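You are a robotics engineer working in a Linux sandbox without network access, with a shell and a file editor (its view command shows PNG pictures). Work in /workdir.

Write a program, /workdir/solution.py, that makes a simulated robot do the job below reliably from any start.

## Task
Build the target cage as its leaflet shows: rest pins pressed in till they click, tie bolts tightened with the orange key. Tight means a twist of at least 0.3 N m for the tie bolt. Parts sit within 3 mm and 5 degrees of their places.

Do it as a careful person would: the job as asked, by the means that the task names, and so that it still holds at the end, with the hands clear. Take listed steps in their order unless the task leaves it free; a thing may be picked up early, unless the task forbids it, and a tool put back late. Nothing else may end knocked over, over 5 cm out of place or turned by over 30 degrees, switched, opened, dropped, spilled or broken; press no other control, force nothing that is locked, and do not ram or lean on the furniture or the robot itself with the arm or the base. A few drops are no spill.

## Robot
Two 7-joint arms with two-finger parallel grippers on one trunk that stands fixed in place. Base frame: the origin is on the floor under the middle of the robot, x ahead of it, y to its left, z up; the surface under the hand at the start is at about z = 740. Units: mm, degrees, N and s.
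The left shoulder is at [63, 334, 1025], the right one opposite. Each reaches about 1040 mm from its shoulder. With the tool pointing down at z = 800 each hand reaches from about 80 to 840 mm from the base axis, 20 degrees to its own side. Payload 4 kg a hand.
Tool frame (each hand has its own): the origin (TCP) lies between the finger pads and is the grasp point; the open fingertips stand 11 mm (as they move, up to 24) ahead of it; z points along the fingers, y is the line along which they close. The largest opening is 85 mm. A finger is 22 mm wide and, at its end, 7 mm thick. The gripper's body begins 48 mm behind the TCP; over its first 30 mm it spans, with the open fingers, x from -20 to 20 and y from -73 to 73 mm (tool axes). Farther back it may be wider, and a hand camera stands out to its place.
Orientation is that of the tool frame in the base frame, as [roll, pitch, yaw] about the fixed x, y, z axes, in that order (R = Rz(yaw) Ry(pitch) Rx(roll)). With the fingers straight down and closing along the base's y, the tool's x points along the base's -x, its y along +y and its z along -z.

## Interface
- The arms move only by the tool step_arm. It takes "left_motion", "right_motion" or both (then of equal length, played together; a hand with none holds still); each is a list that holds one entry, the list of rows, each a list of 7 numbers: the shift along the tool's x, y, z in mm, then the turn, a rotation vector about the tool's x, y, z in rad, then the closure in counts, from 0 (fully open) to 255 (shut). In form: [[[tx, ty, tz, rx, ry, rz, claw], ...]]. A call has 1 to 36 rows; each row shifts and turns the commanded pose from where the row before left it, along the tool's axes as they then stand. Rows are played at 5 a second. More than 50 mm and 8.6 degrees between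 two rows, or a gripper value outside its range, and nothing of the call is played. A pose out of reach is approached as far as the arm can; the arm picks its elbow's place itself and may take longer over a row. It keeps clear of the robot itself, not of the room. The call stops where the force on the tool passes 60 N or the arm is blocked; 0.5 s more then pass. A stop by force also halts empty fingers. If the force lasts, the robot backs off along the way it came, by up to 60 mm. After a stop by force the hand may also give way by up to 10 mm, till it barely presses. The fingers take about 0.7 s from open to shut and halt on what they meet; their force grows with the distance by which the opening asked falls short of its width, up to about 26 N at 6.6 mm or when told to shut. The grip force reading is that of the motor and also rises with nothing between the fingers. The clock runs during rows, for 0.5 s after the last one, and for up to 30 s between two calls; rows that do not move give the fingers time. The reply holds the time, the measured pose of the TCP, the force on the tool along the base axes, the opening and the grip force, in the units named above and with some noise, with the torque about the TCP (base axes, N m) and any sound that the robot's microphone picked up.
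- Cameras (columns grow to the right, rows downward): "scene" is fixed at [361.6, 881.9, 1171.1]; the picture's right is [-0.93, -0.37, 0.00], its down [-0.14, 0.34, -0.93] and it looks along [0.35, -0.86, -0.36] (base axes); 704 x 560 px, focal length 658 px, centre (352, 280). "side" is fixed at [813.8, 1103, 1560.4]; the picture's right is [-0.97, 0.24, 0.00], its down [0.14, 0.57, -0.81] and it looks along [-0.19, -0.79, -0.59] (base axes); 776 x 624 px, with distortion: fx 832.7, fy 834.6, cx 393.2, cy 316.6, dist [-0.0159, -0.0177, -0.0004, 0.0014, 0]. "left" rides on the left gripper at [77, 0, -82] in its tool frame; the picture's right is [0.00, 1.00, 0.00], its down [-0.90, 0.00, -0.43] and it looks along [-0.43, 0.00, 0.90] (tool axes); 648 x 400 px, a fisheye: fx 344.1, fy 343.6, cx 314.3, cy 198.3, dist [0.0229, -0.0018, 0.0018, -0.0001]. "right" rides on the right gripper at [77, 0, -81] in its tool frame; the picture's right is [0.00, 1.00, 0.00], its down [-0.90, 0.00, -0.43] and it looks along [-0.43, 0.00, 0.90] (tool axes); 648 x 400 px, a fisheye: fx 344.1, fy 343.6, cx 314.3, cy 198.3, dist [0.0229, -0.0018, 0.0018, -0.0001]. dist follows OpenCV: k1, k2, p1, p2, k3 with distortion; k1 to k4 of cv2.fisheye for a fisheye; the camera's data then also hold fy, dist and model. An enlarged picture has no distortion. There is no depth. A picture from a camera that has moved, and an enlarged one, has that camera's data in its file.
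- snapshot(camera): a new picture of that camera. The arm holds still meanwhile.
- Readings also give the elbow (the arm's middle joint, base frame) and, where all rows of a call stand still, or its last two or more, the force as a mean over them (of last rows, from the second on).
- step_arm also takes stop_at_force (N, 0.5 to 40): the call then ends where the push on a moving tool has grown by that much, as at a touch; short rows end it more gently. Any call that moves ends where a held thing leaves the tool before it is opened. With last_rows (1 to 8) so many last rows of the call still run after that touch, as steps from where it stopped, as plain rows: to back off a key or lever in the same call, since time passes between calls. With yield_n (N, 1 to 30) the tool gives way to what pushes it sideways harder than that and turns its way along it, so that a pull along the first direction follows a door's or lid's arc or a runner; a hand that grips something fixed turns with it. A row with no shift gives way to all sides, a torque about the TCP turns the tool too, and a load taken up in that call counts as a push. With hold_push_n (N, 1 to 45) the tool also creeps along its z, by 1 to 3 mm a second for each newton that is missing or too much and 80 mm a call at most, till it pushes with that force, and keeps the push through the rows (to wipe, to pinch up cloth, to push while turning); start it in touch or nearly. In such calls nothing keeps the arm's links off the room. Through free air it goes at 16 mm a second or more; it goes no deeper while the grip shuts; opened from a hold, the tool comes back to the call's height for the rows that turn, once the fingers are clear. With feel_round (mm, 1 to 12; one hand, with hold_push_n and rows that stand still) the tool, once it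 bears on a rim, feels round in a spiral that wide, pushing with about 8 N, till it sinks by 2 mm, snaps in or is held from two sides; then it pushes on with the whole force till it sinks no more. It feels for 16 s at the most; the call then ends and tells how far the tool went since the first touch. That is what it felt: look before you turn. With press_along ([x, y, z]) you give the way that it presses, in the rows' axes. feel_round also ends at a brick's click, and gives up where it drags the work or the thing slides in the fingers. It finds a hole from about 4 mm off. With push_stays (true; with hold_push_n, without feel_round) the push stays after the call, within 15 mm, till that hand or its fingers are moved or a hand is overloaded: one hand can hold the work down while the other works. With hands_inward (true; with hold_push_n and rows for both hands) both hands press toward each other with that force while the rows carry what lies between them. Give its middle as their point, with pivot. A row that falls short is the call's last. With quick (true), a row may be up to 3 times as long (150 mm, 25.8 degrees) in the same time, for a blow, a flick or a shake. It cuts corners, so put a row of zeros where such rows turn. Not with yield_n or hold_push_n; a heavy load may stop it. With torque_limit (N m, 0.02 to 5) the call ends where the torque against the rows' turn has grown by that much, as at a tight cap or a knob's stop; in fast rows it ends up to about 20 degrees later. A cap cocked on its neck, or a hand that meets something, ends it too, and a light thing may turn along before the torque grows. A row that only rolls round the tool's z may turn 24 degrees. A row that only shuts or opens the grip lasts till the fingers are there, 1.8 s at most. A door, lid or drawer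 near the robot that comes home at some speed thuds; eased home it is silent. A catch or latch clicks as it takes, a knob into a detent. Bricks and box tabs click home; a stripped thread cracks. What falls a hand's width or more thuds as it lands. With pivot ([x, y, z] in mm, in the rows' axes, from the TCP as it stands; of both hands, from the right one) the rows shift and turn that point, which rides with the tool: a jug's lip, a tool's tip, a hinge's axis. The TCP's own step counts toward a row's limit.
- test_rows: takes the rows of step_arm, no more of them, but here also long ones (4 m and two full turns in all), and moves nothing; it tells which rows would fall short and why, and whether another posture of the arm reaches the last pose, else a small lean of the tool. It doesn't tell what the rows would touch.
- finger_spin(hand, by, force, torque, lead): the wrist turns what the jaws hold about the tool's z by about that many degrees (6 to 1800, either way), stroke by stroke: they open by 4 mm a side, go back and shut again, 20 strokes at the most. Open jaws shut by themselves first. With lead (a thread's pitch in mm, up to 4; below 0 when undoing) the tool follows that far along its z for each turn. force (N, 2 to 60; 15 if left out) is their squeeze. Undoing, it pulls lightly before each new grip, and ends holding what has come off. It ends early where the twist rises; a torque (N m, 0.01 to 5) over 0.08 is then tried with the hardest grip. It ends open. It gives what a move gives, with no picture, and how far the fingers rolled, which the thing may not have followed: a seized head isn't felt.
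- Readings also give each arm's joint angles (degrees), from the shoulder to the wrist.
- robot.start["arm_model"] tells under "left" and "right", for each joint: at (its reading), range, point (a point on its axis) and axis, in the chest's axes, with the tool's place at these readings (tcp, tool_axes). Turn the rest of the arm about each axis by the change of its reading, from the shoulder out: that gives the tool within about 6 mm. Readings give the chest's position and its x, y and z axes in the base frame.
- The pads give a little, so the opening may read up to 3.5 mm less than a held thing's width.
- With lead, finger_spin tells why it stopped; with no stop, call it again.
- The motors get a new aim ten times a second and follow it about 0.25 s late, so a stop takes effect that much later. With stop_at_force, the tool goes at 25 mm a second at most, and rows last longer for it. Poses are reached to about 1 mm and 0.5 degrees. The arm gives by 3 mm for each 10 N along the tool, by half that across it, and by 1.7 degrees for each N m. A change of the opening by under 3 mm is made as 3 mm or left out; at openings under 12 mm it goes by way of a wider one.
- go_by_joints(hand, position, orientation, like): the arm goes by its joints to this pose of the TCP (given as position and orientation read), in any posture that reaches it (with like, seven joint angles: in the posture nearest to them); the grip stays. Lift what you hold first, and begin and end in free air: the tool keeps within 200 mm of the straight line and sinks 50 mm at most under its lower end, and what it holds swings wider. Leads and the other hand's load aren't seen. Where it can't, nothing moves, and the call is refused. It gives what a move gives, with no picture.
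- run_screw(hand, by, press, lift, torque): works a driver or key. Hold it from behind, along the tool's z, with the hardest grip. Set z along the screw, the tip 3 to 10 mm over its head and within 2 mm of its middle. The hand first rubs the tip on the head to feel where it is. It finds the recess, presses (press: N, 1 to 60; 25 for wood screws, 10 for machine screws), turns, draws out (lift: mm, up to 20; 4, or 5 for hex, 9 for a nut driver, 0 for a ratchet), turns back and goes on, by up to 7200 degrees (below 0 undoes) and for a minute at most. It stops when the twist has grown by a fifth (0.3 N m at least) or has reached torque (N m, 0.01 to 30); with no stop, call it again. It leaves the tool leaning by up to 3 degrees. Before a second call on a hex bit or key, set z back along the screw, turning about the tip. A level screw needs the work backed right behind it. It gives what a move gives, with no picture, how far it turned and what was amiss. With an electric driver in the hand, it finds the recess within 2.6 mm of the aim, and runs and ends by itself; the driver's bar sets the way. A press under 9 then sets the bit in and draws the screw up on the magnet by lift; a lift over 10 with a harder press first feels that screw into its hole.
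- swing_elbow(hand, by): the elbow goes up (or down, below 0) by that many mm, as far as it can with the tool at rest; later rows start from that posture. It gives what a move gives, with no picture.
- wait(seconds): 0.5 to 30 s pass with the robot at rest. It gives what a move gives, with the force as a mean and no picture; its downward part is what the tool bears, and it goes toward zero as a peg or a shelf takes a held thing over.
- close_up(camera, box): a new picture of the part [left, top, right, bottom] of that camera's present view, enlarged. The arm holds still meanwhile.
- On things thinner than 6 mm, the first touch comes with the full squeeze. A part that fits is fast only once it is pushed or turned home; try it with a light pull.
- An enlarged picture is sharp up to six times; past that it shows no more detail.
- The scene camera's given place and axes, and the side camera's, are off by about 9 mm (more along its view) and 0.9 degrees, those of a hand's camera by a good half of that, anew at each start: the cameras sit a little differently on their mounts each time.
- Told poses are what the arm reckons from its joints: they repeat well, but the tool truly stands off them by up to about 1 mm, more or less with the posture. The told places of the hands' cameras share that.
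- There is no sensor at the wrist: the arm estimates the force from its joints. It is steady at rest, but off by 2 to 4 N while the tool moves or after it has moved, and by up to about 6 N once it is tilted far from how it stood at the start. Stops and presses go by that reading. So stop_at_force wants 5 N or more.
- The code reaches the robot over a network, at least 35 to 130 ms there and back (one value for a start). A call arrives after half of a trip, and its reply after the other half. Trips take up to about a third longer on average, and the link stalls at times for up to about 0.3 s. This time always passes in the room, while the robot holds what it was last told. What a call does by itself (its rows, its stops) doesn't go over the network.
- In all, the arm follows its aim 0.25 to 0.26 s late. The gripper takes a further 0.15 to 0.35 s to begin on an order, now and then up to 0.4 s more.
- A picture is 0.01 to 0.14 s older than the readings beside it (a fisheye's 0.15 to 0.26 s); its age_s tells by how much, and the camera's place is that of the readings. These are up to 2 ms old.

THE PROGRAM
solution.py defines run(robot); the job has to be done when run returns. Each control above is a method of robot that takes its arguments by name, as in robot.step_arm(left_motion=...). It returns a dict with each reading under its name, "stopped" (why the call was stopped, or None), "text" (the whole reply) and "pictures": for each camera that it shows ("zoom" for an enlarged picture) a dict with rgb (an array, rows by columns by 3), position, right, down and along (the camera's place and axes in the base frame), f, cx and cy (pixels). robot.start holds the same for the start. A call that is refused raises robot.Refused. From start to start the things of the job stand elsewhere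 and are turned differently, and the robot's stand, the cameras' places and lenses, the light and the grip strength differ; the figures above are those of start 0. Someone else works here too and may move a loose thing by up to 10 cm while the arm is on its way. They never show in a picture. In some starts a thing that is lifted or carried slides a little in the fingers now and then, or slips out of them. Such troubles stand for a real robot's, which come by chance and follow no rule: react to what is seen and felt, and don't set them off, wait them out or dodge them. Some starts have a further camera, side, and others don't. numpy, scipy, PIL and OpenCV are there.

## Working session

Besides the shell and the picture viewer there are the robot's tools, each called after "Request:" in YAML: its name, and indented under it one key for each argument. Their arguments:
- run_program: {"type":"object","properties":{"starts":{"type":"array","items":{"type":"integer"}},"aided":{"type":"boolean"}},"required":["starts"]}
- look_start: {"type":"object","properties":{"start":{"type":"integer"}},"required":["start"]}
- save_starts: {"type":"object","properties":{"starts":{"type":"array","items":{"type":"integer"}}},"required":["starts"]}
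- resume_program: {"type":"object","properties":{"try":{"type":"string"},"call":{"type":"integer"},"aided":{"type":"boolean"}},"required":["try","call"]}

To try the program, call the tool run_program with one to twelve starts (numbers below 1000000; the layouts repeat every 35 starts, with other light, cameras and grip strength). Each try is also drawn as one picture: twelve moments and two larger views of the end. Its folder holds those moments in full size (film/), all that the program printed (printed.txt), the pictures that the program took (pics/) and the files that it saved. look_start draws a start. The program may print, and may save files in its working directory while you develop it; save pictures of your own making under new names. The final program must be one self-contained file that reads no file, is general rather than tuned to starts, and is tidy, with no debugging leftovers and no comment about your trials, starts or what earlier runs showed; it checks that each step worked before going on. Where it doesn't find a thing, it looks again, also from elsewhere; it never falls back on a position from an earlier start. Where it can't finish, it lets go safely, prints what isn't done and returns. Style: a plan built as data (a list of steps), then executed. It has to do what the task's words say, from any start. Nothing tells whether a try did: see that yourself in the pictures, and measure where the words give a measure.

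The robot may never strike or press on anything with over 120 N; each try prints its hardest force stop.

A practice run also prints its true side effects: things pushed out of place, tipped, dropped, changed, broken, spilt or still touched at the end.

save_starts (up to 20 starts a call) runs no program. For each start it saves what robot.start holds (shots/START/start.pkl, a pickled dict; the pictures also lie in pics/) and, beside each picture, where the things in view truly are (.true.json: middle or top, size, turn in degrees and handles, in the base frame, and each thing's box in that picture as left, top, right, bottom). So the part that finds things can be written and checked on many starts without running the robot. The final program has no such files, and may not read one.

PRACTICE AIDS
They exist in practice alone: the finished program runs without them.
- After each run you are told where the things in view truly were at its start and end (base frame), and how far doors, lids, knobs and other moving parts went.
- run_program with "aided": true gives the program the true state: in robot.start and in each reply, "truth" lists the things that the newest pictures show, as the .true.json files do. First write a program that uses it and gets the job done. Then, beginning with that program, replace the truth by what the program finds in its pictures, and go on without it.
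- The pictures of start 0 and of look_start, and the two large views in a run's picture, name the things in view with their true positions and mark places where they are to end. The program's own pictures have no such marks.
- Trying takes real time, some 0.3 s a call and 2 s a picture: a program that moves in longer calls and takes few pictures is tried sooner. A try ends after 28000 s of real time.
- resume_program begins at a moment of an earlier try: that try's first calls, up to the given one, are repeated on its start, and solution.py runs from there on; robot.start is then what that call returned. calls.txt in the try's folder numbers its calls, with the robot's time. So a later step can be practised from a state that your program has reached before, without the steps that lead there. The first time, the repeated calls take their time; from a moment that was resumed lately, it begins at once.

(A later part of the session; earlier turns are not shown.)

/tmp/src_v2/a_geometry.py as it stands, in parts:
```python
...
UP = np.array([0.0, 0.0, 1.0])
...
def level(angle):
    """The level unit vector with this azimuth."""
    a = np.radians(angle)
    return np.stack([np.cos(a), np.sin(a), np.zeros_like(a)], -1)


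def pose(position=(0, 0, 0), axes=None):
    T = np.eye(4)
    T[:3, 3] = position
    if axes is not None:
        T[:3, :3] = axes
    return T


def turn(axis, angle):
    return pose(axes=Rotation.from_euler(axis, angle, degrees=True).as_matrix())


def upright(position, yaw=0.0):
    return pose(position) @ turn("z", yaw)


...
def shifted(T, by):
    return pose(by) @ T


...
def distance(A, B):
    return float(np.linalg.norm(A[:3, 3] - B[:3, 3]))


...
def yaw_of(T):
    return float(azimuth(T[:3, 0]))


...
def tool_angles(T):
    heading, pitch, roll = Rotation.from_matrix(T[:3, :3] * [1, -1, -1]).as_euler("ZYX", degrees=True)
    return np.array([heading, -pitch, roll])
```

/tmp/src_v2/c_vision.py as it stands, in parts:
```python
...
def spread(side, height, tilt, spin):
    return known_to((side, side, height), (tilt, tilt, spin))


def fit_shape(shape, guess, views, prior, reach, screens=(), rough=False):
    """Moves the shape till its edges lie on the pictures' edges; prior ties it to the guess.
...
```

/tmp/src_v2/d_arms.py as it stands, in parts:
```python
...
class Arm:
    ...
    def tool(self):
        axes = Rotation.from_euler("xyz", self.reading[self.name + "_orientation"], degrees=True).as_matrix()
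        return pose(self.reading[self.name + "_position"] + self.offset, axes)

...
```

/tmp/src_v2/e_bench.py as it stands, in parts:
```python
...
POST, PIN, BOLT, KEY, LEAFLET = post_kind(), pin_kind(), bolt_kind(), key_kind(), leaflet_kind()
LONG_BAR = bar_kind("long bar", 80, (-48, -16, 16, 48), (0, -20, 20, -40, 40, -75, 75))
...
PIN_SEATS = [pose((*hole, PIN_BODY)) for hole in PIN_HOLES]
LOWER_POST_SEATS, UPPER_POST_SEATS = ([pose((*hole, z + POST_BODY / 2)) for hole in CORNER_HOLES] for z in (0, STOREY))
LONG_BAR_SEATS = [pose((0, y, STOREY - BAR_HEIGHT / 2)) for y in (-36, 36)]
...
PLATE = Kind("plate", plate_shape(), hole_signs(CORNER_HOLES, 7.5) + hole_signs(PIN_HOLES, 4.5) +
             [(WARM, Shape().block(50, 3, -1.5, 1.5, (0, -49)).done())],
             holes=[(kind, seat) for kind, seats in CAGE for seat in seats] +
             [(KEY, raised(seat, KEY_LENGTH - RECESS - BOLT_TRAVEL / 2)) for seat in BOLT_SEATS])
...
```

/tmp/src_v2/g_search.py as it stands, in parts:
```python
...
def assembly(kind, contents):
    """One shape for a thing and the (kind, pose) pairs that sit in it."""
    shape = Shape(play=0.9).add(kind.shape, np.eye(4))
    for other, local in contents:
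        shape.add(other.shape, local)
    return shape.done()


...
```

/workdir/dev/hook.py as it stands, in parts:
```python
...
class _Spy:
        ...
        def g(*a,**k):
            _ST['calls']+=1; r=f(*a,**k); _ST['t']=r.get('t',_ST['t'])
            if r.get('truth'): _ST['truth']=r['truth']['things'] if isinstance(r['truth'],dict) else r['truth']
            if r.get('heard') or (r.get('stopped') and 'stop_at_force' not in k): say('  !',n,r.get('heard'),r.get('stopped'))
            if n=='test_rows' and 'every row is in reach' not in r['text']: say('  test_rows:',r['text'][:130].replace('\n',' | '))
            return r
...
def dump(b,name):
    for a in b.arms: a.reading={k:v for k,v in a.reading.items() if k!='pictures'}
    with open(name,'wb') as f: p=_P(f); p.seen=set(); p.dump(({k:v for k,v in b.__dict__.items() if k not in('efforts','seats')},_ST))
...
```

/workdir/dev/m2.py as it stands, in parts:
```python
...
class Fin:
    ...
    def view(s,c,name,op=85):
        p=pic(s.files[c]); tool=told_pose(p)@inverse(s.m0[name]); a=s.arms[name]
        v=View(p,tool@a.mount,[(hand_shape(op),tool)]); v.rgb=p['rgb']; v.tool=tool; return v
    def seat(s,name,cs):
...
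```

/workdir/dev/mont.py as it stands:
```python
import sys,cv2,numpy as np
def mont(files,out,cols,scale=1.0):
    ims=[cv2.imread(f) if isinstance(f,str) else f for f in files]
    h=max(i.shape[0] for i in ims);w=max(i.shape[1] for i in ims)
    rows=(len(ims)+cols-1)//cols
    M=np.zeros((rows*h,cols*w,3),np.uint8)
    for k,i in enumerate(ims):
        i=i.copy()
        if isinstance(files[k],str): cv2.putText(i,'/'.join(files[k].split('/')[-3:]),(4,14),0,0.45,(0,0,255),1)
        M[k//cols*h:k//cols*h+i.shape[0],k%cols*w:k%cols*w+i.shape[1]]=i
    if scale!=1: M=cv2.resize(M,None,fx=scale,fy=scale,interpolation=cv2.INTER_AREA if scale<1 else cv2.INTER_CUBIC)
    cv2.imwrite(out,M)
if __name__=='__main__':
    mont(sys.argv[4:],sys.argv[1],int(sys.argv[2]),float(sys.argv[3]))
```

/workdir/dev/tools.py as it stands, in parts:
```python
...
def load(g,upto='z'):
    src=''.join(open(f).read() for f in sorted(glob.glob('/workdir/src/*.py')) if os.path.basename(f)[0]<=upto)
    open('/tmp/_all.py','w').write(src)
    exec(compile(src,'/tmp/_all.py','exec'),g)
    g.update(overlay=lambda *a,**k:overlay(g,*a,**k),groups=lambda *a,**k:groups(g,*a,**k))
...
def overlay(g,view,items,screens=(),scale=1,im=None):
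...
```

```bash
cd /workdir; cat src/i_looking.py; python3 - <<'EOF'
import sys; sys.path.insert(0,'dev')
import os; os.chdir('dev')
import glob,json
calls=[l.split() for l in open('/workdir/runs/036_start148/calls.txt')]
pc=[c for c in calls if c[3] in('close_up','snapshot')]
fs=sorted((p for p in glob.glob('/workdir/runs/036_start148/pics/*.png') if not os.path.basename(p).startswith('000_')),key=lambda p:int(os.path.basename(p).split('_')[0]))
for c,f in zip(pc,fs):
    if float(c[1])<260:
        j=json.load(open(f[:-4]+'.json')); print(c[0],c[1],os.path.basename(f),[round(x) for x in j['position']])
EOF
```

```text
# ---------------------------------------------------------------- moving about and looking

# Spots to look at, from the plate's middle (outward, left), with the hand's turn from outward and its tilt.
SURVEY = [(-170, -130, 0, 25), (-20, -190, -45, 25), (30, -20, 0, 50), (-20, -20, 70, 45), (-130, 30, 55, 20),
          (-190, 190, 0, 25), (-10, 130, -70, 45), (110, 230, 0, 45), (-10, 260, 45, 25), (-100, 90, -50, 15)]
WIDER_SURVEY = [(160, 300, 25, 55), (-120, 300, -60, 35), (60, 140, 30, 35), (-250, 60, 0, 10), (-200, -220, 50, 35),
                (60, -250, 10, 50), (90, 20, -45, 40), (-60, 420, 0, 35), (170, 420, -20, 50), (-80, -330, -20, 30)]
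# Views of the plate by which a camera is seated: the turns and tilts that will do for each.
FAR_SIGHTS = [((-80, -60, -40), (25, 15, 35)), ((-30, -10), (35, 25)), ((0, 15, -15), (55, 48)),
              ((30, 10, -10), (0, 10, 20)), ((80, 60, 40), (25, 15, 35))]
CLOSE_SIGHTS = [((-85, -65, -45, -25), (20, 30, 10)), ((0, 15, -15), (50, 40)), ((85, 65, 45, 25), (20, 30, 10))]
LOWEST_TRAVEL = 68.0


class Lookout:
    """Moves the arms through free air and keeps the bench up to date with what their cameras show."""

    def __init__(self, robot):
        self.robot, self.bench = robot, Bench()
        self.arms = [Arm(robot, "right"), Arm(robot, "left")]
        self.usable, self.active, self.home = self.arms, None, None
        self.focus, self.is_sure = None, False      # where the work was last, and whether all is known since

    def relief(self, without=()):
        """With room for the things that are still to be found."""
        return self.bench.relief(without, [Thing(UNSEEN, self.bench_frame())] * bool(self.lacking()))

    def bench_frame(self):
        """On the table where the plate first stood, x pointing away from the robot."""
        return upright((*self.home[:2, 3], self.bench.table), azimuth(self.home[:3, 3]))

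    def way_to(self, arm, goal, opening):
        points = hand_points(max(opening, arm.opening), min(opening, arm.opening))
        if arm.load:
            points = np.vstack([points, carry(arm.held, arm.load.kind.shape.skin(7.0))])
        way = route(arm, arm.aim, goal, self.relief([arm.load]), points, self.bench.table + LOWEST_TRAVEL)
        return way and way[1]

    def call_on(self, arm):
        if self.active is not arm:
            self.park(next(other for other in self.arms if other is not arm))
            self.active = arm

    def can_reach(self, arm, goal, opening, onward=()):
        """The way to the goal, if the arm can follow it and then the onward poses; it unwinds the arm if that helps."""
        if not self.way_to(arm, goal, opening):
            return None
        self.call_on(arm)
        for last_try in (not arm.is_wound, True):
            way = self.way_to(arm, goal, opening)
            if way and arm.can_follow([*way, *onward]):
                return way
            if last_try:
                return None
            self.unwind(arm)

    def travel(self, arm, goal, opening=None):
        """Goes there over all things, with the other arm out of the way; False if the arm can't."""
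        way = self.can_reach(arm, goal, arm.opening if opening is None else opening)
        if not way:
            return False
        there = arm.glide(way, opening)
        if not there and not arm.reading["stopped"] and distance(arm.aim, goal) < 25:
            there = arm.glide(between(arm.aim, goal, 10, 3))
        if arm.reading["stopped"]:
            raise Trouble(f"the {arm.name} arm did not get through: {arm.reading['stopped']}")
        return there

    def park(self, arm):
        if not arm.is_resting:
            way = self.way_to(arm, arm.rest, arm.opening)
            if not (way and arm.can_follow(way) and arm.glide(way)):
                self.unwind(arm)
        if not arm.is_resting:
            raise Trouble(f"the {arm.name} arm finds no way back to its resting place")

    def unwind(self, arm):
        """Back to the resting pose and the easy posture by the joints, from high up."""
        height = self.bench.table + 330 - arm.aim[2, 3]
        if height > 15:
            inward = level(azimuth(arm.shoulder - arm.aim[:3, 3]))
            low = raised(arm.aim, min(height, 100))
            ways = [between(arm.aim, low) + between(low, shifted(arm.aim, UP * height + inward * pull))
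                    for pull in (0, 80, 160)]
            arm.glide(next(filter(arm.can_follow, ways), ways[-1]))
        if DEBUG: DEBUG("unwind", arm.name, arm.reading[arm.name + "_joint angles"], arm.aim[:3, 3])
        for outward in (None, 10, 60):
            if outward is not None:
                arm.swing_to(tool_pose(arm.shoulder + level(arm.side * outward) * 400 + UP * 130, arm.side * outward))
            if arm.swing_to(arm.rest):
                break
            if DEBUG: DEBUG("no swing", outward)

    def watch(self, arms, point, turns, tilts, span, points=None, screens=()):
        """(arm, view) of the point by the first of the arms that gets to see it; None if none does."""
        for arm in arms:
            for goal in itertools.islice(vantages(arm, point, turns, tilts, span, self.relief(), screens), 5):
                if self.travel(arm, goal, WIDE_OPEN):
                    return arm, arm.look(points)
        return None

    def watch_spots(self, spots):
        """(arm, view) for each spot that can be seen; the arm that is out goes first."""
        points = [carry(self.bench_frame(), (x, y, 20)) for x, y, _, _ in spots]
        orders = [sorted(self.usable, key=lambda arm: np.linalg.norm(point - arm.shoulder) + arm.side * (60 - y))
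                  for point, (_, y, _, _) in zip(points, spots)]
        seen = []
        for arms, point, (_, _, by, tilt) in sorted(zip(orders, points, spots),
                                                    key=lambda job: job[0][0] is not self.active):
            seen.append(self.watch(arms, point, (by, 0.7 * by, 0.4 * by), (tilt, tilt + 10, tilt + 20), 320))
        return [sight for sight in seen if sight]

    def find_plate(self):
        """Roughly, from the pictures at the start, else from where the arms can look."""
        def views():
            pictures = self.robot.start["pictures"]
            yield from (View(pictures[name]) for name in ("right", "left", "side", "scene") if name in pictures)
            for arm, heading in itertools.product(self.arms, (0, -40, 40)):
                arm.glide(between(arm.aim, tool_pose(arm.shoulder + level(heading) * 430 + UP * 90, heading, 20)))
                yield arm.look()

        for view in views():
            T = find_fixture(self.bench, PLATE, [view], pose((550, -100, 0)), (450, 750), range(0, 360, 5), slack=5)
            if T is not None:
                self.home = self.bench.add(PLATE, T).pose
                self.usable = [arm for arm in self.arms if np.linalg.norm((T[:3, 3] - arm.shoulder)[:2]) < 900]
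                return
        raise Trouble("the base plate is not to be seen")

    def sight_plate(self, arm, turns, tilts, span):
        """(view, fit) of the bare plate, or None."""
        plate = self.bench.the(PLATE)
        yaws = yaw_of(plate.pose) + np.arange(-44, 45, 4)
        sight = self.watch([arm], plate.pose[:3, 3], turns, tilts, span, carry(plate.pose, 1.15 * PLATE.shape.hull))
        if sight is None:
            return None
        view, screens = sight[1], self.bench.screens([plate])
        T = find_fixture(self.bench, PLATE, [view], plate.pose, (170, 130), yaws, slack=4)
        if T is not None:
            fit = fit_shape(PLATE.shape, T, [view], spread(6, 10, 1, 3), 6.0, screens)
            fit = fit_shape(PLATE.shape, fit.pose, [view], spread(10, 10, 2, 5), 2.0, screens)
            if DEBUG: DEBUG("sight", fit)
            if fit.merit > 0.7 and fit.count > 150:
                return view, fit
        T = find_fixture(self.bench, PLATE, [arm.look()], plate.pose, (260, 220), yaws, slack=4)
        plate.pose = plate.pose if T is None else T
        return None

    def seat_camera(self, arm, sights, span):
        """Works out how the arm's camera sits; gives the plate's pose as this arm finds it, or None."""
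        sightings = []
        for _ in range(2):
            sightings += filter(None, [self.sight_plate(arm, turns, tilts, span) for turns, tilts in sights])
            while len(sightings) > len(sights) // 2 + 0.5:
                correction, mounting, T, discords = solve_mounting(sightings, arm.mounting)
                if DEBUG: DEBUG("seat", arm, correction, T, discords)
                if max(discords) < 8:
                    arm.mount, arm.mounting = arm.mount @ correction, mounting
                    return T
                del sightings[int(np.argmax(discords))]
        return None

    def seat_cameras(self, sights, span):
        """Seats the cameras and makes the arms agree on the plate's place; gives the arms for which that worked."""
        plate, seated = self.bench.the(PLATE), []
        for arm in sorted(self.usable, key=lambda arm: arm is not self.active):
            T = self.seat_camera(arm, sights, span)
            if T is None:
                continue
            if seated and distance(plate.pose, T) < 6:
                arm.shift_frame(plate.pose[:3, 3] - T[:3, 3])
            else:
                plate.pose, self.bench.table = upright(T[:3, 3], yaw_of(T)), T[2, 3] - PLATE_THICKNESS
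            seated.append(arm)
        return seated

    def survey(self):
        """Finds all things, and how the cameras sit on the hands."""
        self.bench = Bench()
        self.find_plate()
        for arm in self.arms:
            self.unwind(arm)
        self.usable = self.seat_cameras(FAR_SIGHTS, 300)
        if not self.usable:
            raise Trouble("no camera gets a good view of the plate")
        views = [view for _, view in self.watch_spots(SURVEY)]
        self.search(views, WIDER_SURVEY)
        self.seat_cameras(CLOSE_SIGHTS, 185)
        self.home = self.bench.the(PLATE).pose
        flat = [thing for thing in self.bench.things if thing.kind in (PLATE, RACK, STAND, LONG_BAR, SHORT_BAR)]
        footprints = np.vstack([carry(thing.pose, thing.kind.shape.hull)[:, :2] for thing in flat])
        self.bench.border = ConvexHull(footprints).equations
        self.is_sure = True

    def has_surveyed(self):
        return self.bench.border is not None

    def lacking(self):
        return [kind for kind in (RACK, LEAFLET, *PARTS) if self.bench.missing(kind)]

    def search(self, views, spots, point=None):
        """Goes over the views, and then over more and more of the spots, till nothing is missing.

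        The spots near the point come first; without one, those near where the missing thing belongs.
        """
        review(self.bench, views, self.bench_frame(), False)
        if self.lacking():
            review(self.bench, views, self.bench_frame(), True)
        while self.lacking() and spots:
            keepers = [thing for thing in self.bench.all(RACK) + self.bench.all(STAND)
                       if self.lacking()[0] in dict(thing.kind.holes)]
            near = point if point is not None else (keepers[0].pose if keepers else self.home)[:3, 3]
            near = carry(inverse(self.bench_frame()), near)[:2]
            spots = sorted(spots, key=lambda spot: np.linalg.norm(spot[:2] - near))
            views, spots = views + [view for _, view in self.watch_spots(spots[:4])], spots[4:]
            review(self.bench, views, self.bench_frame(), True)
        if self.lacking():
            raise Trouble("not to be found: " + ", ".join(kind.name for kind in self.lacking()))

    def look_again(self, point):
        """After a surprise: looks round the point, and farther if anything is missing then."""
        arms = sorted(self.usable, key=lambda arm: arm is not self.active)
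        x, y, _ = carry(inverse(self.bench_frame()), point)
        point = carry(self.bench_frame(), (min(x, 110), y, 25))
        sights = [self.watch(arms, point, (by, 0.6 * by, 0.3 * by), (tilt, tilt + 12, tilt + 24), 280)
                  for by, tilt in ((-65, 35), (0, 45), (0, 10), (65, 35))]
        self.search([view for _, view in filter(None, sights)], SURVEY + WIDER_SURVEY, point)
        self.is_sure = True
7 23.4 009_zoom.png [671, -82, 1035]
10 25.8 013_zoom.png [726, -12, 1046]
13 29.3 017_zoom.png [565, -80, 1071]
16 33.1 020_zoom.png [696, -20, 1045]
19 35.6 024_zoom.png [627, 8, 1035]
25 46.1 032_zoom.png [687, 19, 1051]
28 48.1 035_zoom.png [680, 16, 1052]
31 50.9 038_zoom.png [541, 70, 1064]
34 54.3 042_zoom.png [688, -18, 1053]
37 56.4 046_zoom.png [663, -26, 1051]
40 59.6 049_left.png [479, 196, 1067]
43 63.6 053_left.png [692, 199, 1060]
46 67.2 056_left.png [738, 234, 1060]
49 70.4 060_left.png [664, 230, 1068]
52 74.8 063_left.png [609, 66, 1069]
57 82.7 069_right.png [498, -162, 1076]
65 101.2 079_right.png [642, -187, 1076]
68 104.3 083_right.png [637, -84, 1060]
71 107.2 086_right.png [670, -112, 1068]
74 109.3 089_right.png [582, 11, 1078]
81 149.9 098_zoom.png [693, -22, 935]
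84 154.0 102_zoom.png [645, -57, 923]
87 158.1 105_zoom.png [705, -29, 936]
92 168.5 111_zoom.png [700, -14, 929]
95 172.5 115_zoom.png [645, 12, 917]
98 176.6 118_zoom.png [697, -20, 929]
102 185.2 123_zoom.png [550, -226, 945]
109 195.6 131_zoom.png [751, -35, 917]
110 195.8 132_zoom.png [751, -35, 917]
120 207.3 143_zoom.png [752, -35, 930]
121 207.4 144_zoom.png [752, -35, 930]
125 211.2 148_zoom.png [542, -262, 950]
140 240.9 165_left.png [656, 38, 1077]
143 243.5 168_left.png [561, 27, 1056]
146 246.2 171_left.png [670, -41, 1034]
149 248.8 174_left.png [592, -63, 1077]
```

```bash
cd /workdir/dev; cat > m10.py <<'EOF'
from m2 import *
F=Fin('036_start148',(701,-18,754),-87)
F.seat('right',[7,10,13,16,19]); T=F.seat('right',[92,95,98])
F.seat('left',[25,28,31,34,37]); T2=F.seat('left',[81,84,87])
pickle.dump(({k:a.mount for k,a in F.arms.items()},T,T2),open('/tmp/m148.pkl','wb'))
print([(c,F.t[c]) for c in F.files if c>400])
EOF
time python3 m10.py; grep -n "^CAGE" -A12 ../src/*.py; grep -n "def fit_shape" -B45 -A60 ../src/c_vision.py; grep -n "def screens" -A10 ../src/*.py;  grep -n "def assembly" -A22 ../src/*.py; grep -n "def look" -A25 ../src/d_arms.py
```

```text
7 0.97 335 [699.3 -28.6 751.7]
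10 1.0 341 [704.  -28.7 752.6]
13 0.98 336 [709.5 -27.  754.1]
16 1.0 342 [711.3 -21.2 752.9]
19 1.0 339 [710.8 -16.7 753.3]
seat [-5.6  2.1 -0.6] [701.6 -19.2 753.2] [0.7 1.1 1.3 1.  0.6]
92 1.0 327 [710.4 -17.  744.9]
95 1.0 322 [709.6 -12.4 745.7]
98 0.96 331 [699.7  -9.3 744.9]
seat [ 9.9  3.2 -2.9] [703.5 -15.9 748.4] [6.4 5.4 9.1]
25 1.0 342 [705.2 -22.3 744.5]
28 1.0 342 [705.5 -21.9 744.8]
31 1.0 342 [709.7 -20.3 747. ]
34 1.0 342 [705.5 -17.1 744.5]
37 1.0 342 [705.6 -16.3 744.8]
seat [-0.1  4.5 -8.9] [701.9 -18.9 753.7] [0.4 0.6 1.  0.5 0.5]
81 0.97 333 [694.8 -24.9 762.4]
84 0.98 315 [701.6 -29.4 761. ]
87 1.0 342 [706.7 -26.  761.8]
seat [-11.9  -4.1   1.4] [701.5 -21.9 760. ] [4.6 3.9 5.6]
[(406, 575.8), (407, 575.9), (410, 580.2), (411, 580.4), (417, 588.0), (418, 588.1), (421, 590.6), (424, 593.8), (427, 597.4), (430, 600.6), (434, 605.9), (441, 616.2), (442, 616.4), (445, 621.9), (446, 622.0), (452, 629.5), (453, 629.5), (456, 633.4), (459, 636.6), (462, 640.2), (465, 643.5), (469, 647.6), (476, 658.5), (477, 658.7), (480, 664.3), (481, 664.4), (487, 671.8), (488, 671.9), (491, 675.6), (494, 678.8), (497, 682.1), (500, 685.2), (504, 689.9), (511, 700.6), (512, 701.5), (515, 706.0), (516, 706.1), (522, 713.6), (523, 713.7), (526, 718.7), (529, 721.9), (532, 725.3), (535, 728.5), (539, 734.1), (546, 744.7), (547, 744.8), (550, 748.7), (551, 748.8), (557, 756.5), (558, 756.6), (561, 759.1), (564, 762.3), (567, 766.3), (570, 769.4), (574, 773.7), (581, 785.0), (582, 785.1), (585, 789.6), (586, 789.8), (595, 800.3), (596, 800.4), (599, 805.4), (602, 808.6), (605, 811.9), (608, 815.1), (612, 821.6), (619, 832.1), (620, 832.3), (623, 836.2), (624, 836.3), (630, 844.2), (631, 844.3), (634, 846.8), (637, 850.0), (640, 853.7), (643, 856.9), (647, 861.2), (654, 872.4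), (655, 872.5), (658, 877.0), (659, 877.2), (665, 884.8), (666, 884.9), (669, 889.9), (672, 893.1), (675, 897.6), (678, 900.8), (682, 907.2), (689, 917.8), (690, 917.9), (693, 921.8), (694, 922.0), (700, 929.4), (701, 929.5), (704, 931.9), (707, 935.1), (710, 938.2), (713, 941.4), (717, 947.9), (724, 958.9), (725, 959.0), (728, 962.9), (729, 963.0), (738, 973.2), (739, 973.3), (742, 975.7), (745, 978.9), (748, 982.5), (751, 985.7)]
../src/e_bench.py:142:CAGE = [(PIN, PIN_SEATS), (POST, LOWER_POST_SEATS), (LONG_BAR, LONG_BAR_SEATS), (POST, UPPER_POST_SEATS),
../src/e_bench.py-143-        (SHORT_BAR, SHORT_BAR_SEATS), (BOLT, BOLT_SEATS)]
../src/e_bench.py-144-
../src/e_bench.py-145-PLATE = Kind("plate", plate_shape(), hole_signs(CORNER_HOLES, 7.5) + hole_signs(PIN_HOLES, 4.5) +
../src/e_bench.py-146-             [(WARM, Shape().block(50, 3, -1.5, 1.5, (0, -49)).done())],
../src/e_bench.py-147-             holes=[(kind, seat) for kind, seats in CAGE for seat in seats] +
../src/e_bench.py-148-             [(KEY, raised(seat, KEY_LENGTH - RECESS - BOLT_TRAVEL / 2)) for seat in BOLT_SEATS])
../src/e_bench.py-149-STAND = Kind("post stand", stand_shape(), hole_signs(STAND_HOLES, 8.0),
../src/e_bench.py-150-             holes=[(POST, pose((*hole, POST_BODY / 2))) for hole in STAND_HOLES])
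../src/e_bench.py-151-RACK = Kind("rack", rack_shape(), hole_signs([(0, 0), *RACK_PINS, *RACK_BOLTS], 4.5),
../src/e_bench.py-152-            holes=[(KEY, upright((0, 0, KEY_LENGTH - RACK_DEPTH), 90)),
../src/e_bench.py-153-                   *((PIN, pose((*h, PIN_BODY))) for h in RACK_PINS),
../src/e_bench.py-154-                   *((BOLT, pose((*h, BOLT_LENGTH - RACK_DEPTH))) for h in RACK_BOLTS)])
153-    best, rows = merit.argmax(1), np.arange(len(index))
154-    before, at, after = (slope[rows, best + k] for k in range(3))
155-    offset = offsets[2:-2][best] + 0.5 * (before - after) / np.minimum(before - 2 * at + after, -1e-6)
156-    spot = pixels + across * np.clip(offset, -width - 1, width + 1)[:, None]
157-    normal = unit(np.cross(view.rays(spot), view.rays(spot + along)))
158-    normal *= np.sign(np.sum(normal * (view.rays(spot + across) - view.rays(spot)), 1))[:, None]
159-    return Matches(index, normal, merit[rows, best] > 0, view.eye, pixel)
160-
161-
162-def misfit(shape, T, matches):
163-    """The edge points' distances from their planes, and how these change with a twist of T."""
164-    points = carry(T, shape.point[matches.index])
165-    rates = np.c_[matches.normal, np.cross(points - T[:3, 3], matches.normal)]
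166-    return np.sum(matches.normal * (points - matches.eye), 1), rates
167-
168-
169-@dataclass
170-class Fit:
171-    pose: np.ndarray
172-    support: float = 0.0
173-    mark_support: float = 0.0
174-    count: int = 0      # edge points that were found
175-    shown: int = 0      # those that should be
176-    information: np.ndarray = field(default_factory=lambda: np.zeros((6, 6)))
177-
178-    @property
179-    def merit(self):
180-        """From 0 to 1: how well the pictures bear the pose out."""
181-        return (2 * self.support + self.mark_support) / 3 * min(1.0, self.count / 40)
182-
183-    def weight(self):
184-        """By which to rank fits to the same pictures."""
185-        return self.merit * self.count
186-
187-
188-def known_to(shifts, turns, axes=np.eye(3)):
189-    """The information matrix of a pose that is known to these mm along, and degrees about, the given axes."""
190-    frame = np.kron(np.eye(2), axes)
191-    return frame @ np.diag(1 / np.r_[shifts, np.radians(turns)] ** 2) @ frame.T
192-
193-
194-def spread(side, height, tilt, spin):
195-    return known_to((side, side, height), (tilt, tilt, spin))
196-
197-
198:def fit_shape(shape, guess, views, prior, reach, screens=(), rough=False):
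199-    """Moves the shape till its edges lie on the pictures' edges; prior ties it to the guess.
200-
201-    A rough fit heeds only the outline of what is dark or warm, and so finds its way from farther off.
202-    """
203-    T, result = guess, Fit(guess)
204-    finest = max(3.0 if rough else shape.play,
205-                 1.2 * np.mean([np.linalg.norm(v.eye - T[:3, 3]) / v.focal[0] for v in views]))
206-    rounds = max(1, int(np.ceil(np.log(max(reach / finest, 1)) / np.log(1.6))))
207-    outline = carry(T, shape.point[::max(1, len(shape.point) // 80)])
208-    blocking = [[body for body in [*screens, *view.screens] if passes_near(*body, view.eye, outline, 15).any()]
209-                for view in views]
210-    for width in np.r_[[reach] * (1 + rough), np.geomspace(max(reach, finest), finest, rounds + 1)]:
211-        indices = [visible_edges(shape, T, view, bodies) for view, bodies in zip(views, blocking)]
212-        if rough:
213-            indices = [index[shape.outline_only[index] * shape.tone[index] != 0] for index in indices]
214-        found = [match_edges(shape, T, view, index, width, rough)
215-                 for view, index in zip(views, indices) if len(index) > 5]
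216-        if not found:
217-            return Fit(guess)
218-        for _ in range(3):
219-            errors, rates = (np.concatenate(a) for a in zip(*(misfit(shape, T, m) for m in found)))
220-            weights = np.concatenate([m.found * np.where(shape.tone[m.index] == EITHER, 0.4, 1.0) for m in found])
221-            weights = weights / (1 + (errors / (0.4 * width)) ** 2) ** 2 / max(width, finest) ** 2
222-            weights *= min(1.0, INDEPENDENT_POINTS * len(found) / len(weights))
223-            information = rates.T @ (rates * weights[:, None])
224-            pull = rates.T @ (errors * weights) + prior @ twist_between(guess, T)
225-            T = twisted(T, -np.linalg.solve(information + prior, pull))
226-        good = np.concatenate([m.found for m in found]) & (np.abs(errors) < finest)
227-        marks = np.concatenate([shape.group[m.index] >= MARKS for m in found])
228-        mark_support = good[marks].mean() if marks.sum() > 8 else good.mean()
229-        result = Fit(T, good.mean(), mark_support, int(good.sum()), len(good), information)
230-    return result
231-
232-
233-def best_fit(shape, guesses, views, prior, reach, screens=()):
234-    return max((fit_shape(shape, guess, views, prior, reach, screens) for guess in guesses), key=Fit.weight)
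235-
236-
237-def fit_apart(shape, guess, views, prior, reach, screens):
238-    """As fit_shape, but view by view, since no two views agree to a hair; the results are then joined."""
239-    fits = [fit_shape(shape, guess, [view], prior, reach, screens) for view in views]
240-    doubt, information, pull = np.linalg.inv(spread(0.8, 0.8, 0.5, 0.5)), np.zeros((6, 6)), np.zeros(6)
241-    for fit in fits:
242-        trust = np.linalg.inv(np.eye(6) + fit.information @ doubt) * fit.merit ** 2
243-        information += trust @ fit.information
244-        pull += trust @ (fit.information + prior) @ twist_between(guess, fit.pose)
245-    supports = np.average([(fit.support, fit.mark_support) for fit in fits], 0, [fit.shown + 1e-6 for fit in fits])
246-    counts = np.sum([(fit.count, fit.shown) for fit in fits], 0)
247-    return Fit(twisted(guess, np.linalg.solve(information + prior, pull)), *supports, *counts)
248-
249-
250-def solve_mounting(sightings, mounting):
251-    """From (view, fit) pairs of one level thing, and the information on the camera's mounting that there is so far:
252-
253-    the camera's true pose in its supposed frame, the new information, the thing's pose, and how ill each pair agrees.
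254-    """
255-    thing = first = sightings[-1][1].pose
256-    correction, prior = np.zeros(6), spread(30, 30, 0.3, 10)
257-    for _ in range(3):
258-        normal, discords = np.zeros((12, 12)), []
../src/e_bench.py:281:    def screens(self, without=()):
../src/e_bench.py-282-        return [thing.body for thing in self.things if thing not in without]
../src/g_search.py:74:def assembly(kind, contents):
../src/g_search.py-75-    """One shape for a thing and the (kind, pose) pairs that sit in it."""
../src/g_search.py-76-    shape = Shape(play=0.9).add(kind.shape, np.eye(4))
../src/g_search.py-77-    for other, local in contents:
../src/g_search.py-78-        shape.add(other.shape, local)
../src/g_search.py-79-    return shape.done()
../src/g_search.py-80-
../src/g_search.py-81-
../src/g_search.py-82-def find_fixture(bench, kind, views, frame, halves, yaws, contents=(), slack=1.0):
../src/g_search.py-83-    """Where a thing that lies flat on the table is; None if the views don't show it. slack widens all doubts."""
../src/g_search.py-84-    base = pose((0, 0, bench.table - kind.shape.hull[:, 2].min()))
../src/g_search.py-85-    signs = [(channel, sign, base @ local) for k, local in [(kind, np.eye(4)), *contents] for channel, sign in k.signs]
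../src/g_search.py-86-    screens = bench.screens(without=bench.family(bench.the(kind)))
../src/g_search.py-87-    chart = Chart(views, frame, halves, [body for body in screens if body[0] is not LEAFLET.shape], 3.0)
../src/g_search.py-88-    prior = spread(8, 2 * slack, 0.3 * slack, 5)
../src/g_search.py-89-    for _, T in chart.peaks(signs, yaws, 3):
../src/g_search.py-90-        guesses = [T @ base @ turn("z", angle) for angle in (0, -3, 3)]
../src/g_search.py-91-        guesses += [shifted(T @ base, unit((T @ base)[:3, 3] - views[0].eye) * far * slack)
../src/g_search.py-92-                    for far in (-4, -2, 2, 4) if slack > 1]
../src/g_search.py-93-        fit = recognise(kind, guesses, views, screens, prior, 6.0, assembly(kind, contents))
../src/g_search.py-94-        if fit.merit > 0.6:
../src/g_search.py-95-            return upright((*fit.pose[:2, 3], (fit.pose if slack > 1 else base)[2, 3]), yaw_of(fit.pose))
../src/g_search.py-96-    return None
180:    def look(self, points=None):
181-        """A picture as the hand stands: enlarged to the points, if there are any and they fit into one."""
182-        box = None
183-        if points is not None:
184-            self.fisheye.pose = self.tool @ self.mount
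185-            pixels = np.clip(self.fisheye.project(points), 0, self.fisheye.size)
186-            half = max(np.ptp(pixels, axis=0).max() / 2 + 10, 70)
187-            if half < 270:
188-                halves = np.minimum(half, self.fisheye.size / 2)
189-                middle = np.clip((pixels.min(0) + pixels.max(0)) / 2, halves, self.fisheye.size - halves)
190-                box = [int(k) for k in (*(middle - halves), *(middle + halves))]
191-        if box is None:
192-            picture = self.robot.snapshot(camera=self.name)["pictures"][self.name]
193-        else:
194-            picture = self.robot.close_up(camera=self.name, box=box)["pictures"]["zoom"]
195-        return View(picture, self.tool @ self.mount, [(hand_shape(round(self.opening)), self.tool)])
196-
197-    def swing_to(self, goal):
198-        """By the joints, into the easy posture: the elbow up and in line with the hand. False if it finds no way."""
199-        orientation = Rotation.from_matrix(goal[:3, :3]).as_euler("xyz", degrees=True)
200-        outward = float(azimuth(goal[:3, 3] - self.shoulder))
201-        easy = [-self.side * outward, 22, 0, 83, 0, 85, -self.side * wrap(tool_angles(goal)[0] - outward)]
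202-        try:
203-            self.take_reading(self.robot.go_by_joints(hand=self.name, position=list(goal[:3, 3] - self.offset),
204-                                                      orientation=list(orientation), like=easy), 1.0)
205-        except self.robot.Refused:
real	0m4.869s
user	0m4.813s
sys	0m0.160s
```

```bash
cd /workdir/dev; cat > m10.py <<'EOF'
from m2 import *
F=Fin('036_start148',(701,-18,754),-87)
F.seat('right',[7,10,13,16,19]); T=F.seat('right',[81,84,87])
F.seat('left',[25,28,31,34,37]); T2=F.seat('left',[92,95,98])
pickle.dump(({k:a.mount for k,a in F.arms.items()},T,T2),open('/tmp/m148.pkl','wb'))
EOF
python3 m10.py | grep seat; cat > m11.py <<'EOF'
from m2 import *
F=Fin('036_start148',(701,-18,754),-87)
M,T,T2=pickle.load(open('/tmp/m148.pkl','rb'))
for k in M: F.arms[k].mount=M[k]
P=upright(T2[:3,3],yaw_of(T2))
def seats(kind,ss): return [(kind,s) for s in ss]
cont=seats(POST,LOWER_POST_SEATS)+seats(LONG_BAR,LONG_BAR_SEATS)
shape=assembly(PLATE,cont)
ims=[]
for a,b in ((406,407),(441,442),(476,477),(511,512),(546,547),(581,582),(619,620),(654,655),(689,690),(724,725)):
    views=[F.view(c,'left',20) for c in (a,b)]
    held=views[0].tool@pose((0,0,14))@turn('x',180)
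    scr=[(PIN.shape,P@s) for s in PIN_SEATS]
    fits=[fit_shape(shape,shifted(P,sh),views,spread(3,.7,.25,2),4.0,scr+[(POST.shape,held)]) for sh in (np.zeros(3),9*UP,*(9*level(np.arange(0.,360,90))))]
    f=fits[0]
    print(a,views[0].tool[:3,3].round(0),np.round(tool_angles(views[0].tool)),'%.2f %.2f %.2f'%(f.merit,f.support,f.mark_support),f.count,f.shown,(f.pose[:3,3]-P[:3,3]).round(1),[(round(g.merit,2),round(distance(g.pose,f.pose),1)) for g in fits[1:]])
    if a in (406,441,476): ims+= [overlay(v,[(shape,f.pose)]) for v in views]
mont(ims,'/workdir/v/a.png',3,0.9)
EOF
python3 m11.py; grep -n "def overlay" -A16 rep.py lib*.py tools.py | head -40
```

```text
seat [-5.6  2.1 -0.6] [701.6 -19.2 753.2] [0.7 1.1 1.3 1.  0.6]
seat [ 0.6 -1.2 -0.1] [701.2 -19.4 753.2] [0.9 1.2 1. ]
seat [-0.1  4.5 -8.9] [701.9 -18.9 753.7] [0.4 0.6 1.  0.5 0.5]
seat [ 0.6  0.7 -0.5] [701.3 -18.5 754. ] [0.4 0.6 0.3]
406 [735. -94. 881.] [-27.  25.  -0.] 0.84 0.89 0.75 65 73 [-0.4  0.  -0.2] [(np.float64(0.27), 9.3), (np.float64(0.16), 9.4), (np.float64(0.58), 7.9), (np.float64(0.16), 8.5), (np.float64(0.36), 8.0)]
441 [739. -94. 879.] [-27.  25.  -0.] 0.82 1.00 1.00 33 33 [-0.2  0.1 -0.1] [(np.float64(0.22), 9.2), (np.float64(0.09), 9.6), (np.float64(0.29), 8.9), (np.float64(0.04), 7.8), (np.float64(0.18), 7.8)]
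476 [739. -94. 880.] [-27.  25.  -0.] 0.80 1.00 1.00 32 32 [-0.1 -0.2 -0.1] [(np.float64(0.2), 9.0), (np.float64(0.1), 9.9), (np.float64(0.32), 9.2), (np.float64(0.09), 8.3), (np.float64(0.15), 8.7)]
511 [739. -94. 879.] [-27.  25.   0.] 0.35 0.60 0.32 28 47 [-0.3  1.7  0. ] [(np.float64(0.2), 9.7), (np.float64(0.04), 9.8), (np.float64(0.23), 7.1), (np.float64(0.15), 7.8), (np.float64(0.12), 10.4)]
546 [739. -93. 880.] [-27.  25.   0.] 0.62 0.77 0.54 36 47 [ 0.  -0.1 -0. ] [(np.float64(0.22), 9.2), (np.float64(0.08), 9.9), (np.float64(0.24), 9.1), (np.float64(0.19), 7.6), (np.float64(0.15), 8.3)]
581 [739. -94. 879.] [-27.  25.  -0.] 0.39 0.60 0.30 31 52 [-0.1 -0.3 -0. ] [(np.float64(0.14), 9.1), (np.float64(0.09), 9.5), (np.float64(0.25), 9.3), (np.float64(0.15), 8.1), (np.float64(0.14), 8.7)]
619 [739. -94. 880.] [-27.  26.  -0.] 0.42 0.66 0.42 29 44 [-0.1 -0.6 -0. ] [(np.float64(0.16), 9.0), (np.float64(0.03), 9.5), (np.float64(0.14), 9.6), (np.float64(0.15), 8.3), (np.float64(0.11), 8.4)]
654 [739. -94. 880.] [-27.  26.  -0.] 0.33 0.59 0.28 27 46 [-0.3  2.1  0. ] [(np.float64(0.13), 9.7), (np.float64(0.08), 9.9), (np.float64(0.22), 6.5), (np.float64(0.15), 7.7), (np.float64(0.16), 10.3)]
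689 [739. -93. 880.] [-27.  25.  -0.] 0.70 1.00 1.00 28 28 [-0.3 -0.2 -0. ] [(np.float64(0.15), 9.0), (np.float64(0.07), 9.7), (np.float64(0.19), 9.2), (np.float64(0.1), 8.5), (np.float64(0.1), 8.8)]
724 [738. -93. 881.] [-27.  25.  -0.] 0.61 0.73 0.46 38 52 [-0.3 -0.1 -0. ] [(np.float64(0.2), 9.1), (np.float64(0.09), 9.6), (np.float64(0.34), 8.8), (np.float64(0.1), 8.6), (np.float64(0.24), 7.7)]
tools.py:12:def overlay(g,view,items,screens=(),scale=1,im=None):
tools.py-13-    if im is None:
tools.py-14-        im=np.ascontiguousarray(view.rgb[...,::-1].astype(np.uint8))
tools.py-15-        if scale!=1: im=cv2.resize(im,None,fx=scale,fy=scale,interpolation=cv2.INTER_CUBIC)
tools.py-16-    for shape,T in items:
tools.py-17-        idx=g['visible_edges'](shape,T,view,[*screens,*view.screens])
tools.py-18-        if len(idx)<1: continue
tools.py-19-        m=g['match_edges'](shape,T,view,idx,.6); e,_=g['misfit'](shape,T,m)
tools.py-20-        uv=(view.project(g['carry'](T,shape.point[idx]))+.5)*scale-.5
tools.py-21-        for p,ok in zip(uv,m.found&(abs(e)<max(.3,1.2*m.pixel))):
tools.py-22-            cv2.circle(im,(int(p[0]*16),int(p[1]*16)),18,(0,255,0) if ok else (0,0,255),-1,cv2.LINE_AA,4)
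tools.py-23-    return im
tools.py-24-def groups(g,shape,T,view,reach=.8,screens=()):
tools.py-25-    idx=g['visible_edges'](shape,T,view,screens); m=g['match_edges'](shape,T,view,idx,reach); e,_=g['misfit'](shape,T,m)
tools.py-26-    out={}
tools.py-27-    for k in np.unique(shape.group[idx]):
tools.py-28-        s=(shape.group[idx]==k)&m.found
```

View /workdir/v/a.png

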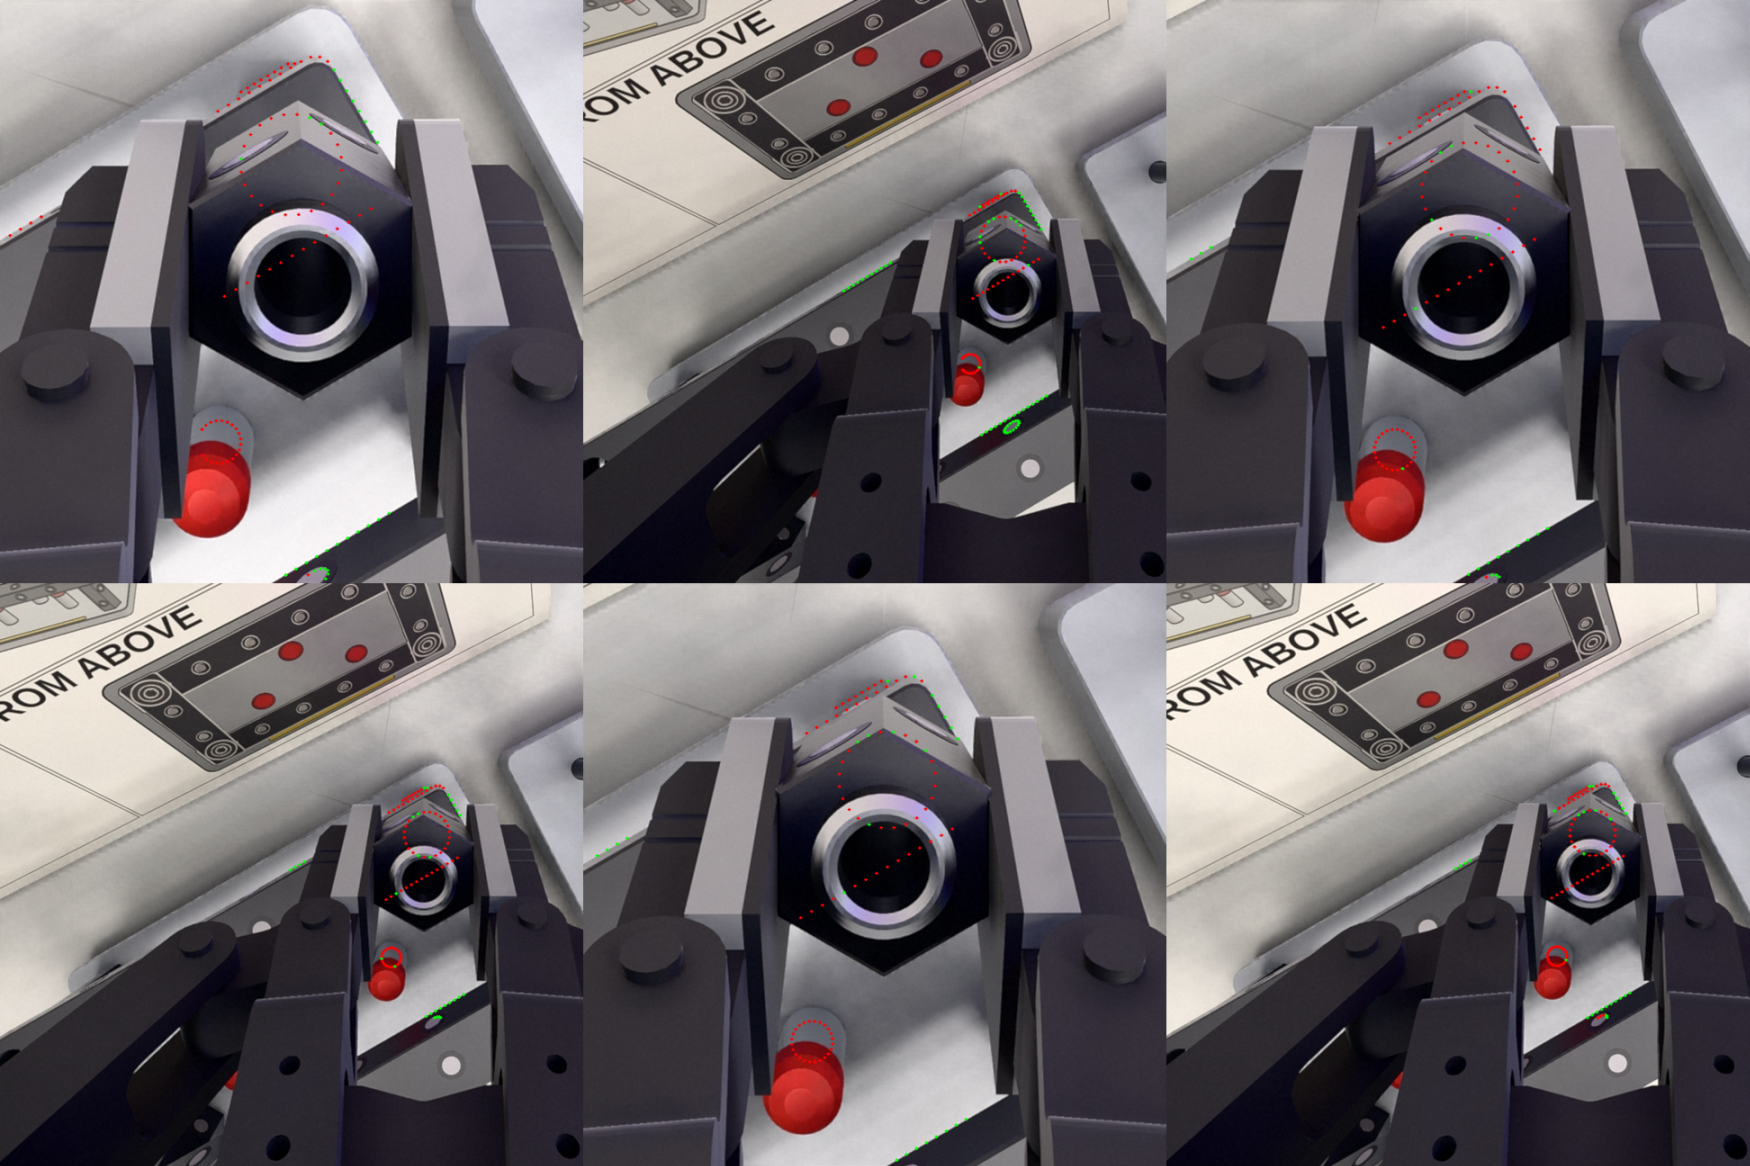

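```bash
cd /workdir; grep -n "study(" src/*.py; grep -n "^def route" -A42 src/f_routes.py; awk '$2>1350' runs/036_start146/calls.txt | grep -E "run_screw|snapshot" | awk '{printf "%s:%s:%s ",$1,$2,substr($4,1,4)}'
```

```text
src/j_handling.py:161:    def study(self, arm, points, holder, without):
src/j_handling.py:293:            _, seen = self.study(arm, around(thing.kind, arm.tool @ arm.held), holder, thing)
src/j_handling.py:342:        views, seen = self.study(arm, around(kind, thing.pose), holder, thing)
src/l_sliding.py:75:            self.study(arm, around(handle.kind, handle.pose), plate, None)
src/n_fitting.py:141:        views, seen = self.study(arm, points, bolt.holder, bolt)
src/n_fitting.py:175:                return self.study(arm, around(KEY, arm.tool @ arm.held), bolt.holder, bolt)
36:def route(arm, start, goal, relief, points, floor=0.0):
37-    """(cost, poses): straight up, over everything with no point under floor, and straight down; or None."""
38-    first, last = arm.heading(start, present=start is arm.aim), arm.heading(goal)
39-    half_way = tool_pose((start[:3, 3] + goal[:3, 3]) / 2, (first + last) / 2,
40-                         (tool_angles(start)[1] + tool_angles(goal)[1]) / 2)
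41-    inward = level(azimuth(arm.shoulder - half_way[:3, 3]))
42-    best = None
43-    for pull in (0, 70, 150, 250):
44-        via = shifted(half_way, inward * pull)
45-        legs = np.array([start, *between(start, via, 11, 2, first, (first + last) / 2),
46-                         *between(via, goal, 11, 2, (first + last) / 2, last)])
47-        swept = place_points(legs, points)
48-        lifted = floor - swept[..., 2].min(-1)
49-        for grade, extra in ((2, 0.0), (1, 1.5), (0, 5.0)):
50-            arch = legs.copy()
51-            rise = np.maximum(np.maximum(HEADROOM - relief.gap(swept, grade), lifted), 0)
52-            arch[:, 2, 3] = roof_over(legs[:, 2, 3] + rise)
53-            arch = [T for a, b in zip(arch, arch[1:]) for T in between(a, b, 22, 4)]
54-            top = raised(start, max(0.0, arch[0][2, 3] - start[2, 3]))
55-            up, down = between(start, top, 40), between(arch[-1], goal, 40)
56-            length = sum(distance(a, b) for a, b in zip([start, *up, *arch, *down], [*up, *arch, *down]))
57-            strains = arm.strain(np.array([start, *arch, *down]))
58-            cost = length / 300 + extra + strains[min(np.isfinite(strains).argmax() + 1, len(arch)):].max()
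59-            if np.isfinite(cost) and (best is None or cost < best[0]):
60-                pause = [top] * (distance(start, top) > 5), [arch[-1]] * 2 * (distance(arch[-1], goal) > 5)
61-                best = cost, (up + pause[0]) * bool(pause[0]) + thinned([top, *arch]) + pause[1] + down
62-        if best and best[0] < distance(start, goal) / 300 + 2:
63-            break
64-    return best
65-
66-
67-def vantages(arm, point, turns, tilts, span, relief, screens=()):
68-    """Tool poses, best first, from which the hand's camera sees the point from about span away."""
69-    outward, options, costs = azimuth(point - arm.shoulder), [], []
70-    ways = itertools.product(enumerate(turns), enumerate(tilts), (0, -15, 15, -30, 30), (8, -4, 20), (1.0, 1.2, 1.45))
71-    for (i, by), (j, tilt), side, up, far in ways:
72-        axes = tool_pose((0, 0, 0), outward + by, tilt)
73-        camera = axes @ arm.mount
74-        sight = camera[:3, :3] @ unit([np.tan(np.radians(side)), -np.tan(np.radians(up)), 1])
75-        options.append(shifted(axes, point - span * far * sight - camera[:3, 3]))
76-        costs.append(0.15 * (i + j) + (side / 35) ** 2 + ((up - 8) / 25) ** 2 + 2 * (far - 1))
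77-    costs = costs + arm.strain(np.array(options))
78-    for k in np.argsort(costs)[:np.isfinite(costs).sum()]:
773:1368.4:snap 789:1453.5:run_ 796:1520.5:run_ 803:1545.0:run_ 817:1600.6:run_ 824:1662.3:run_ 831:1718.0:run_ 884:1790.1:snap 887:1794.4:snap 890:1798.0:snap 893:1801.5:snap 922:1855.1:snap 925:1858.6:snap 928:1861.7:snap 931:1865.6:snap 957:1906.2:snap 960:1909.7:snap 963:1913.9:snap 966:1917.8:snap 1001:1971.4:snap 1004:1974.8:snap 1007:1979.1:snap 1010:1983.0:snap 1024:2054.8:run_ 1031:2117.0:run_ 1038:2162.4:run_ 1071:2207.7:snap 
```

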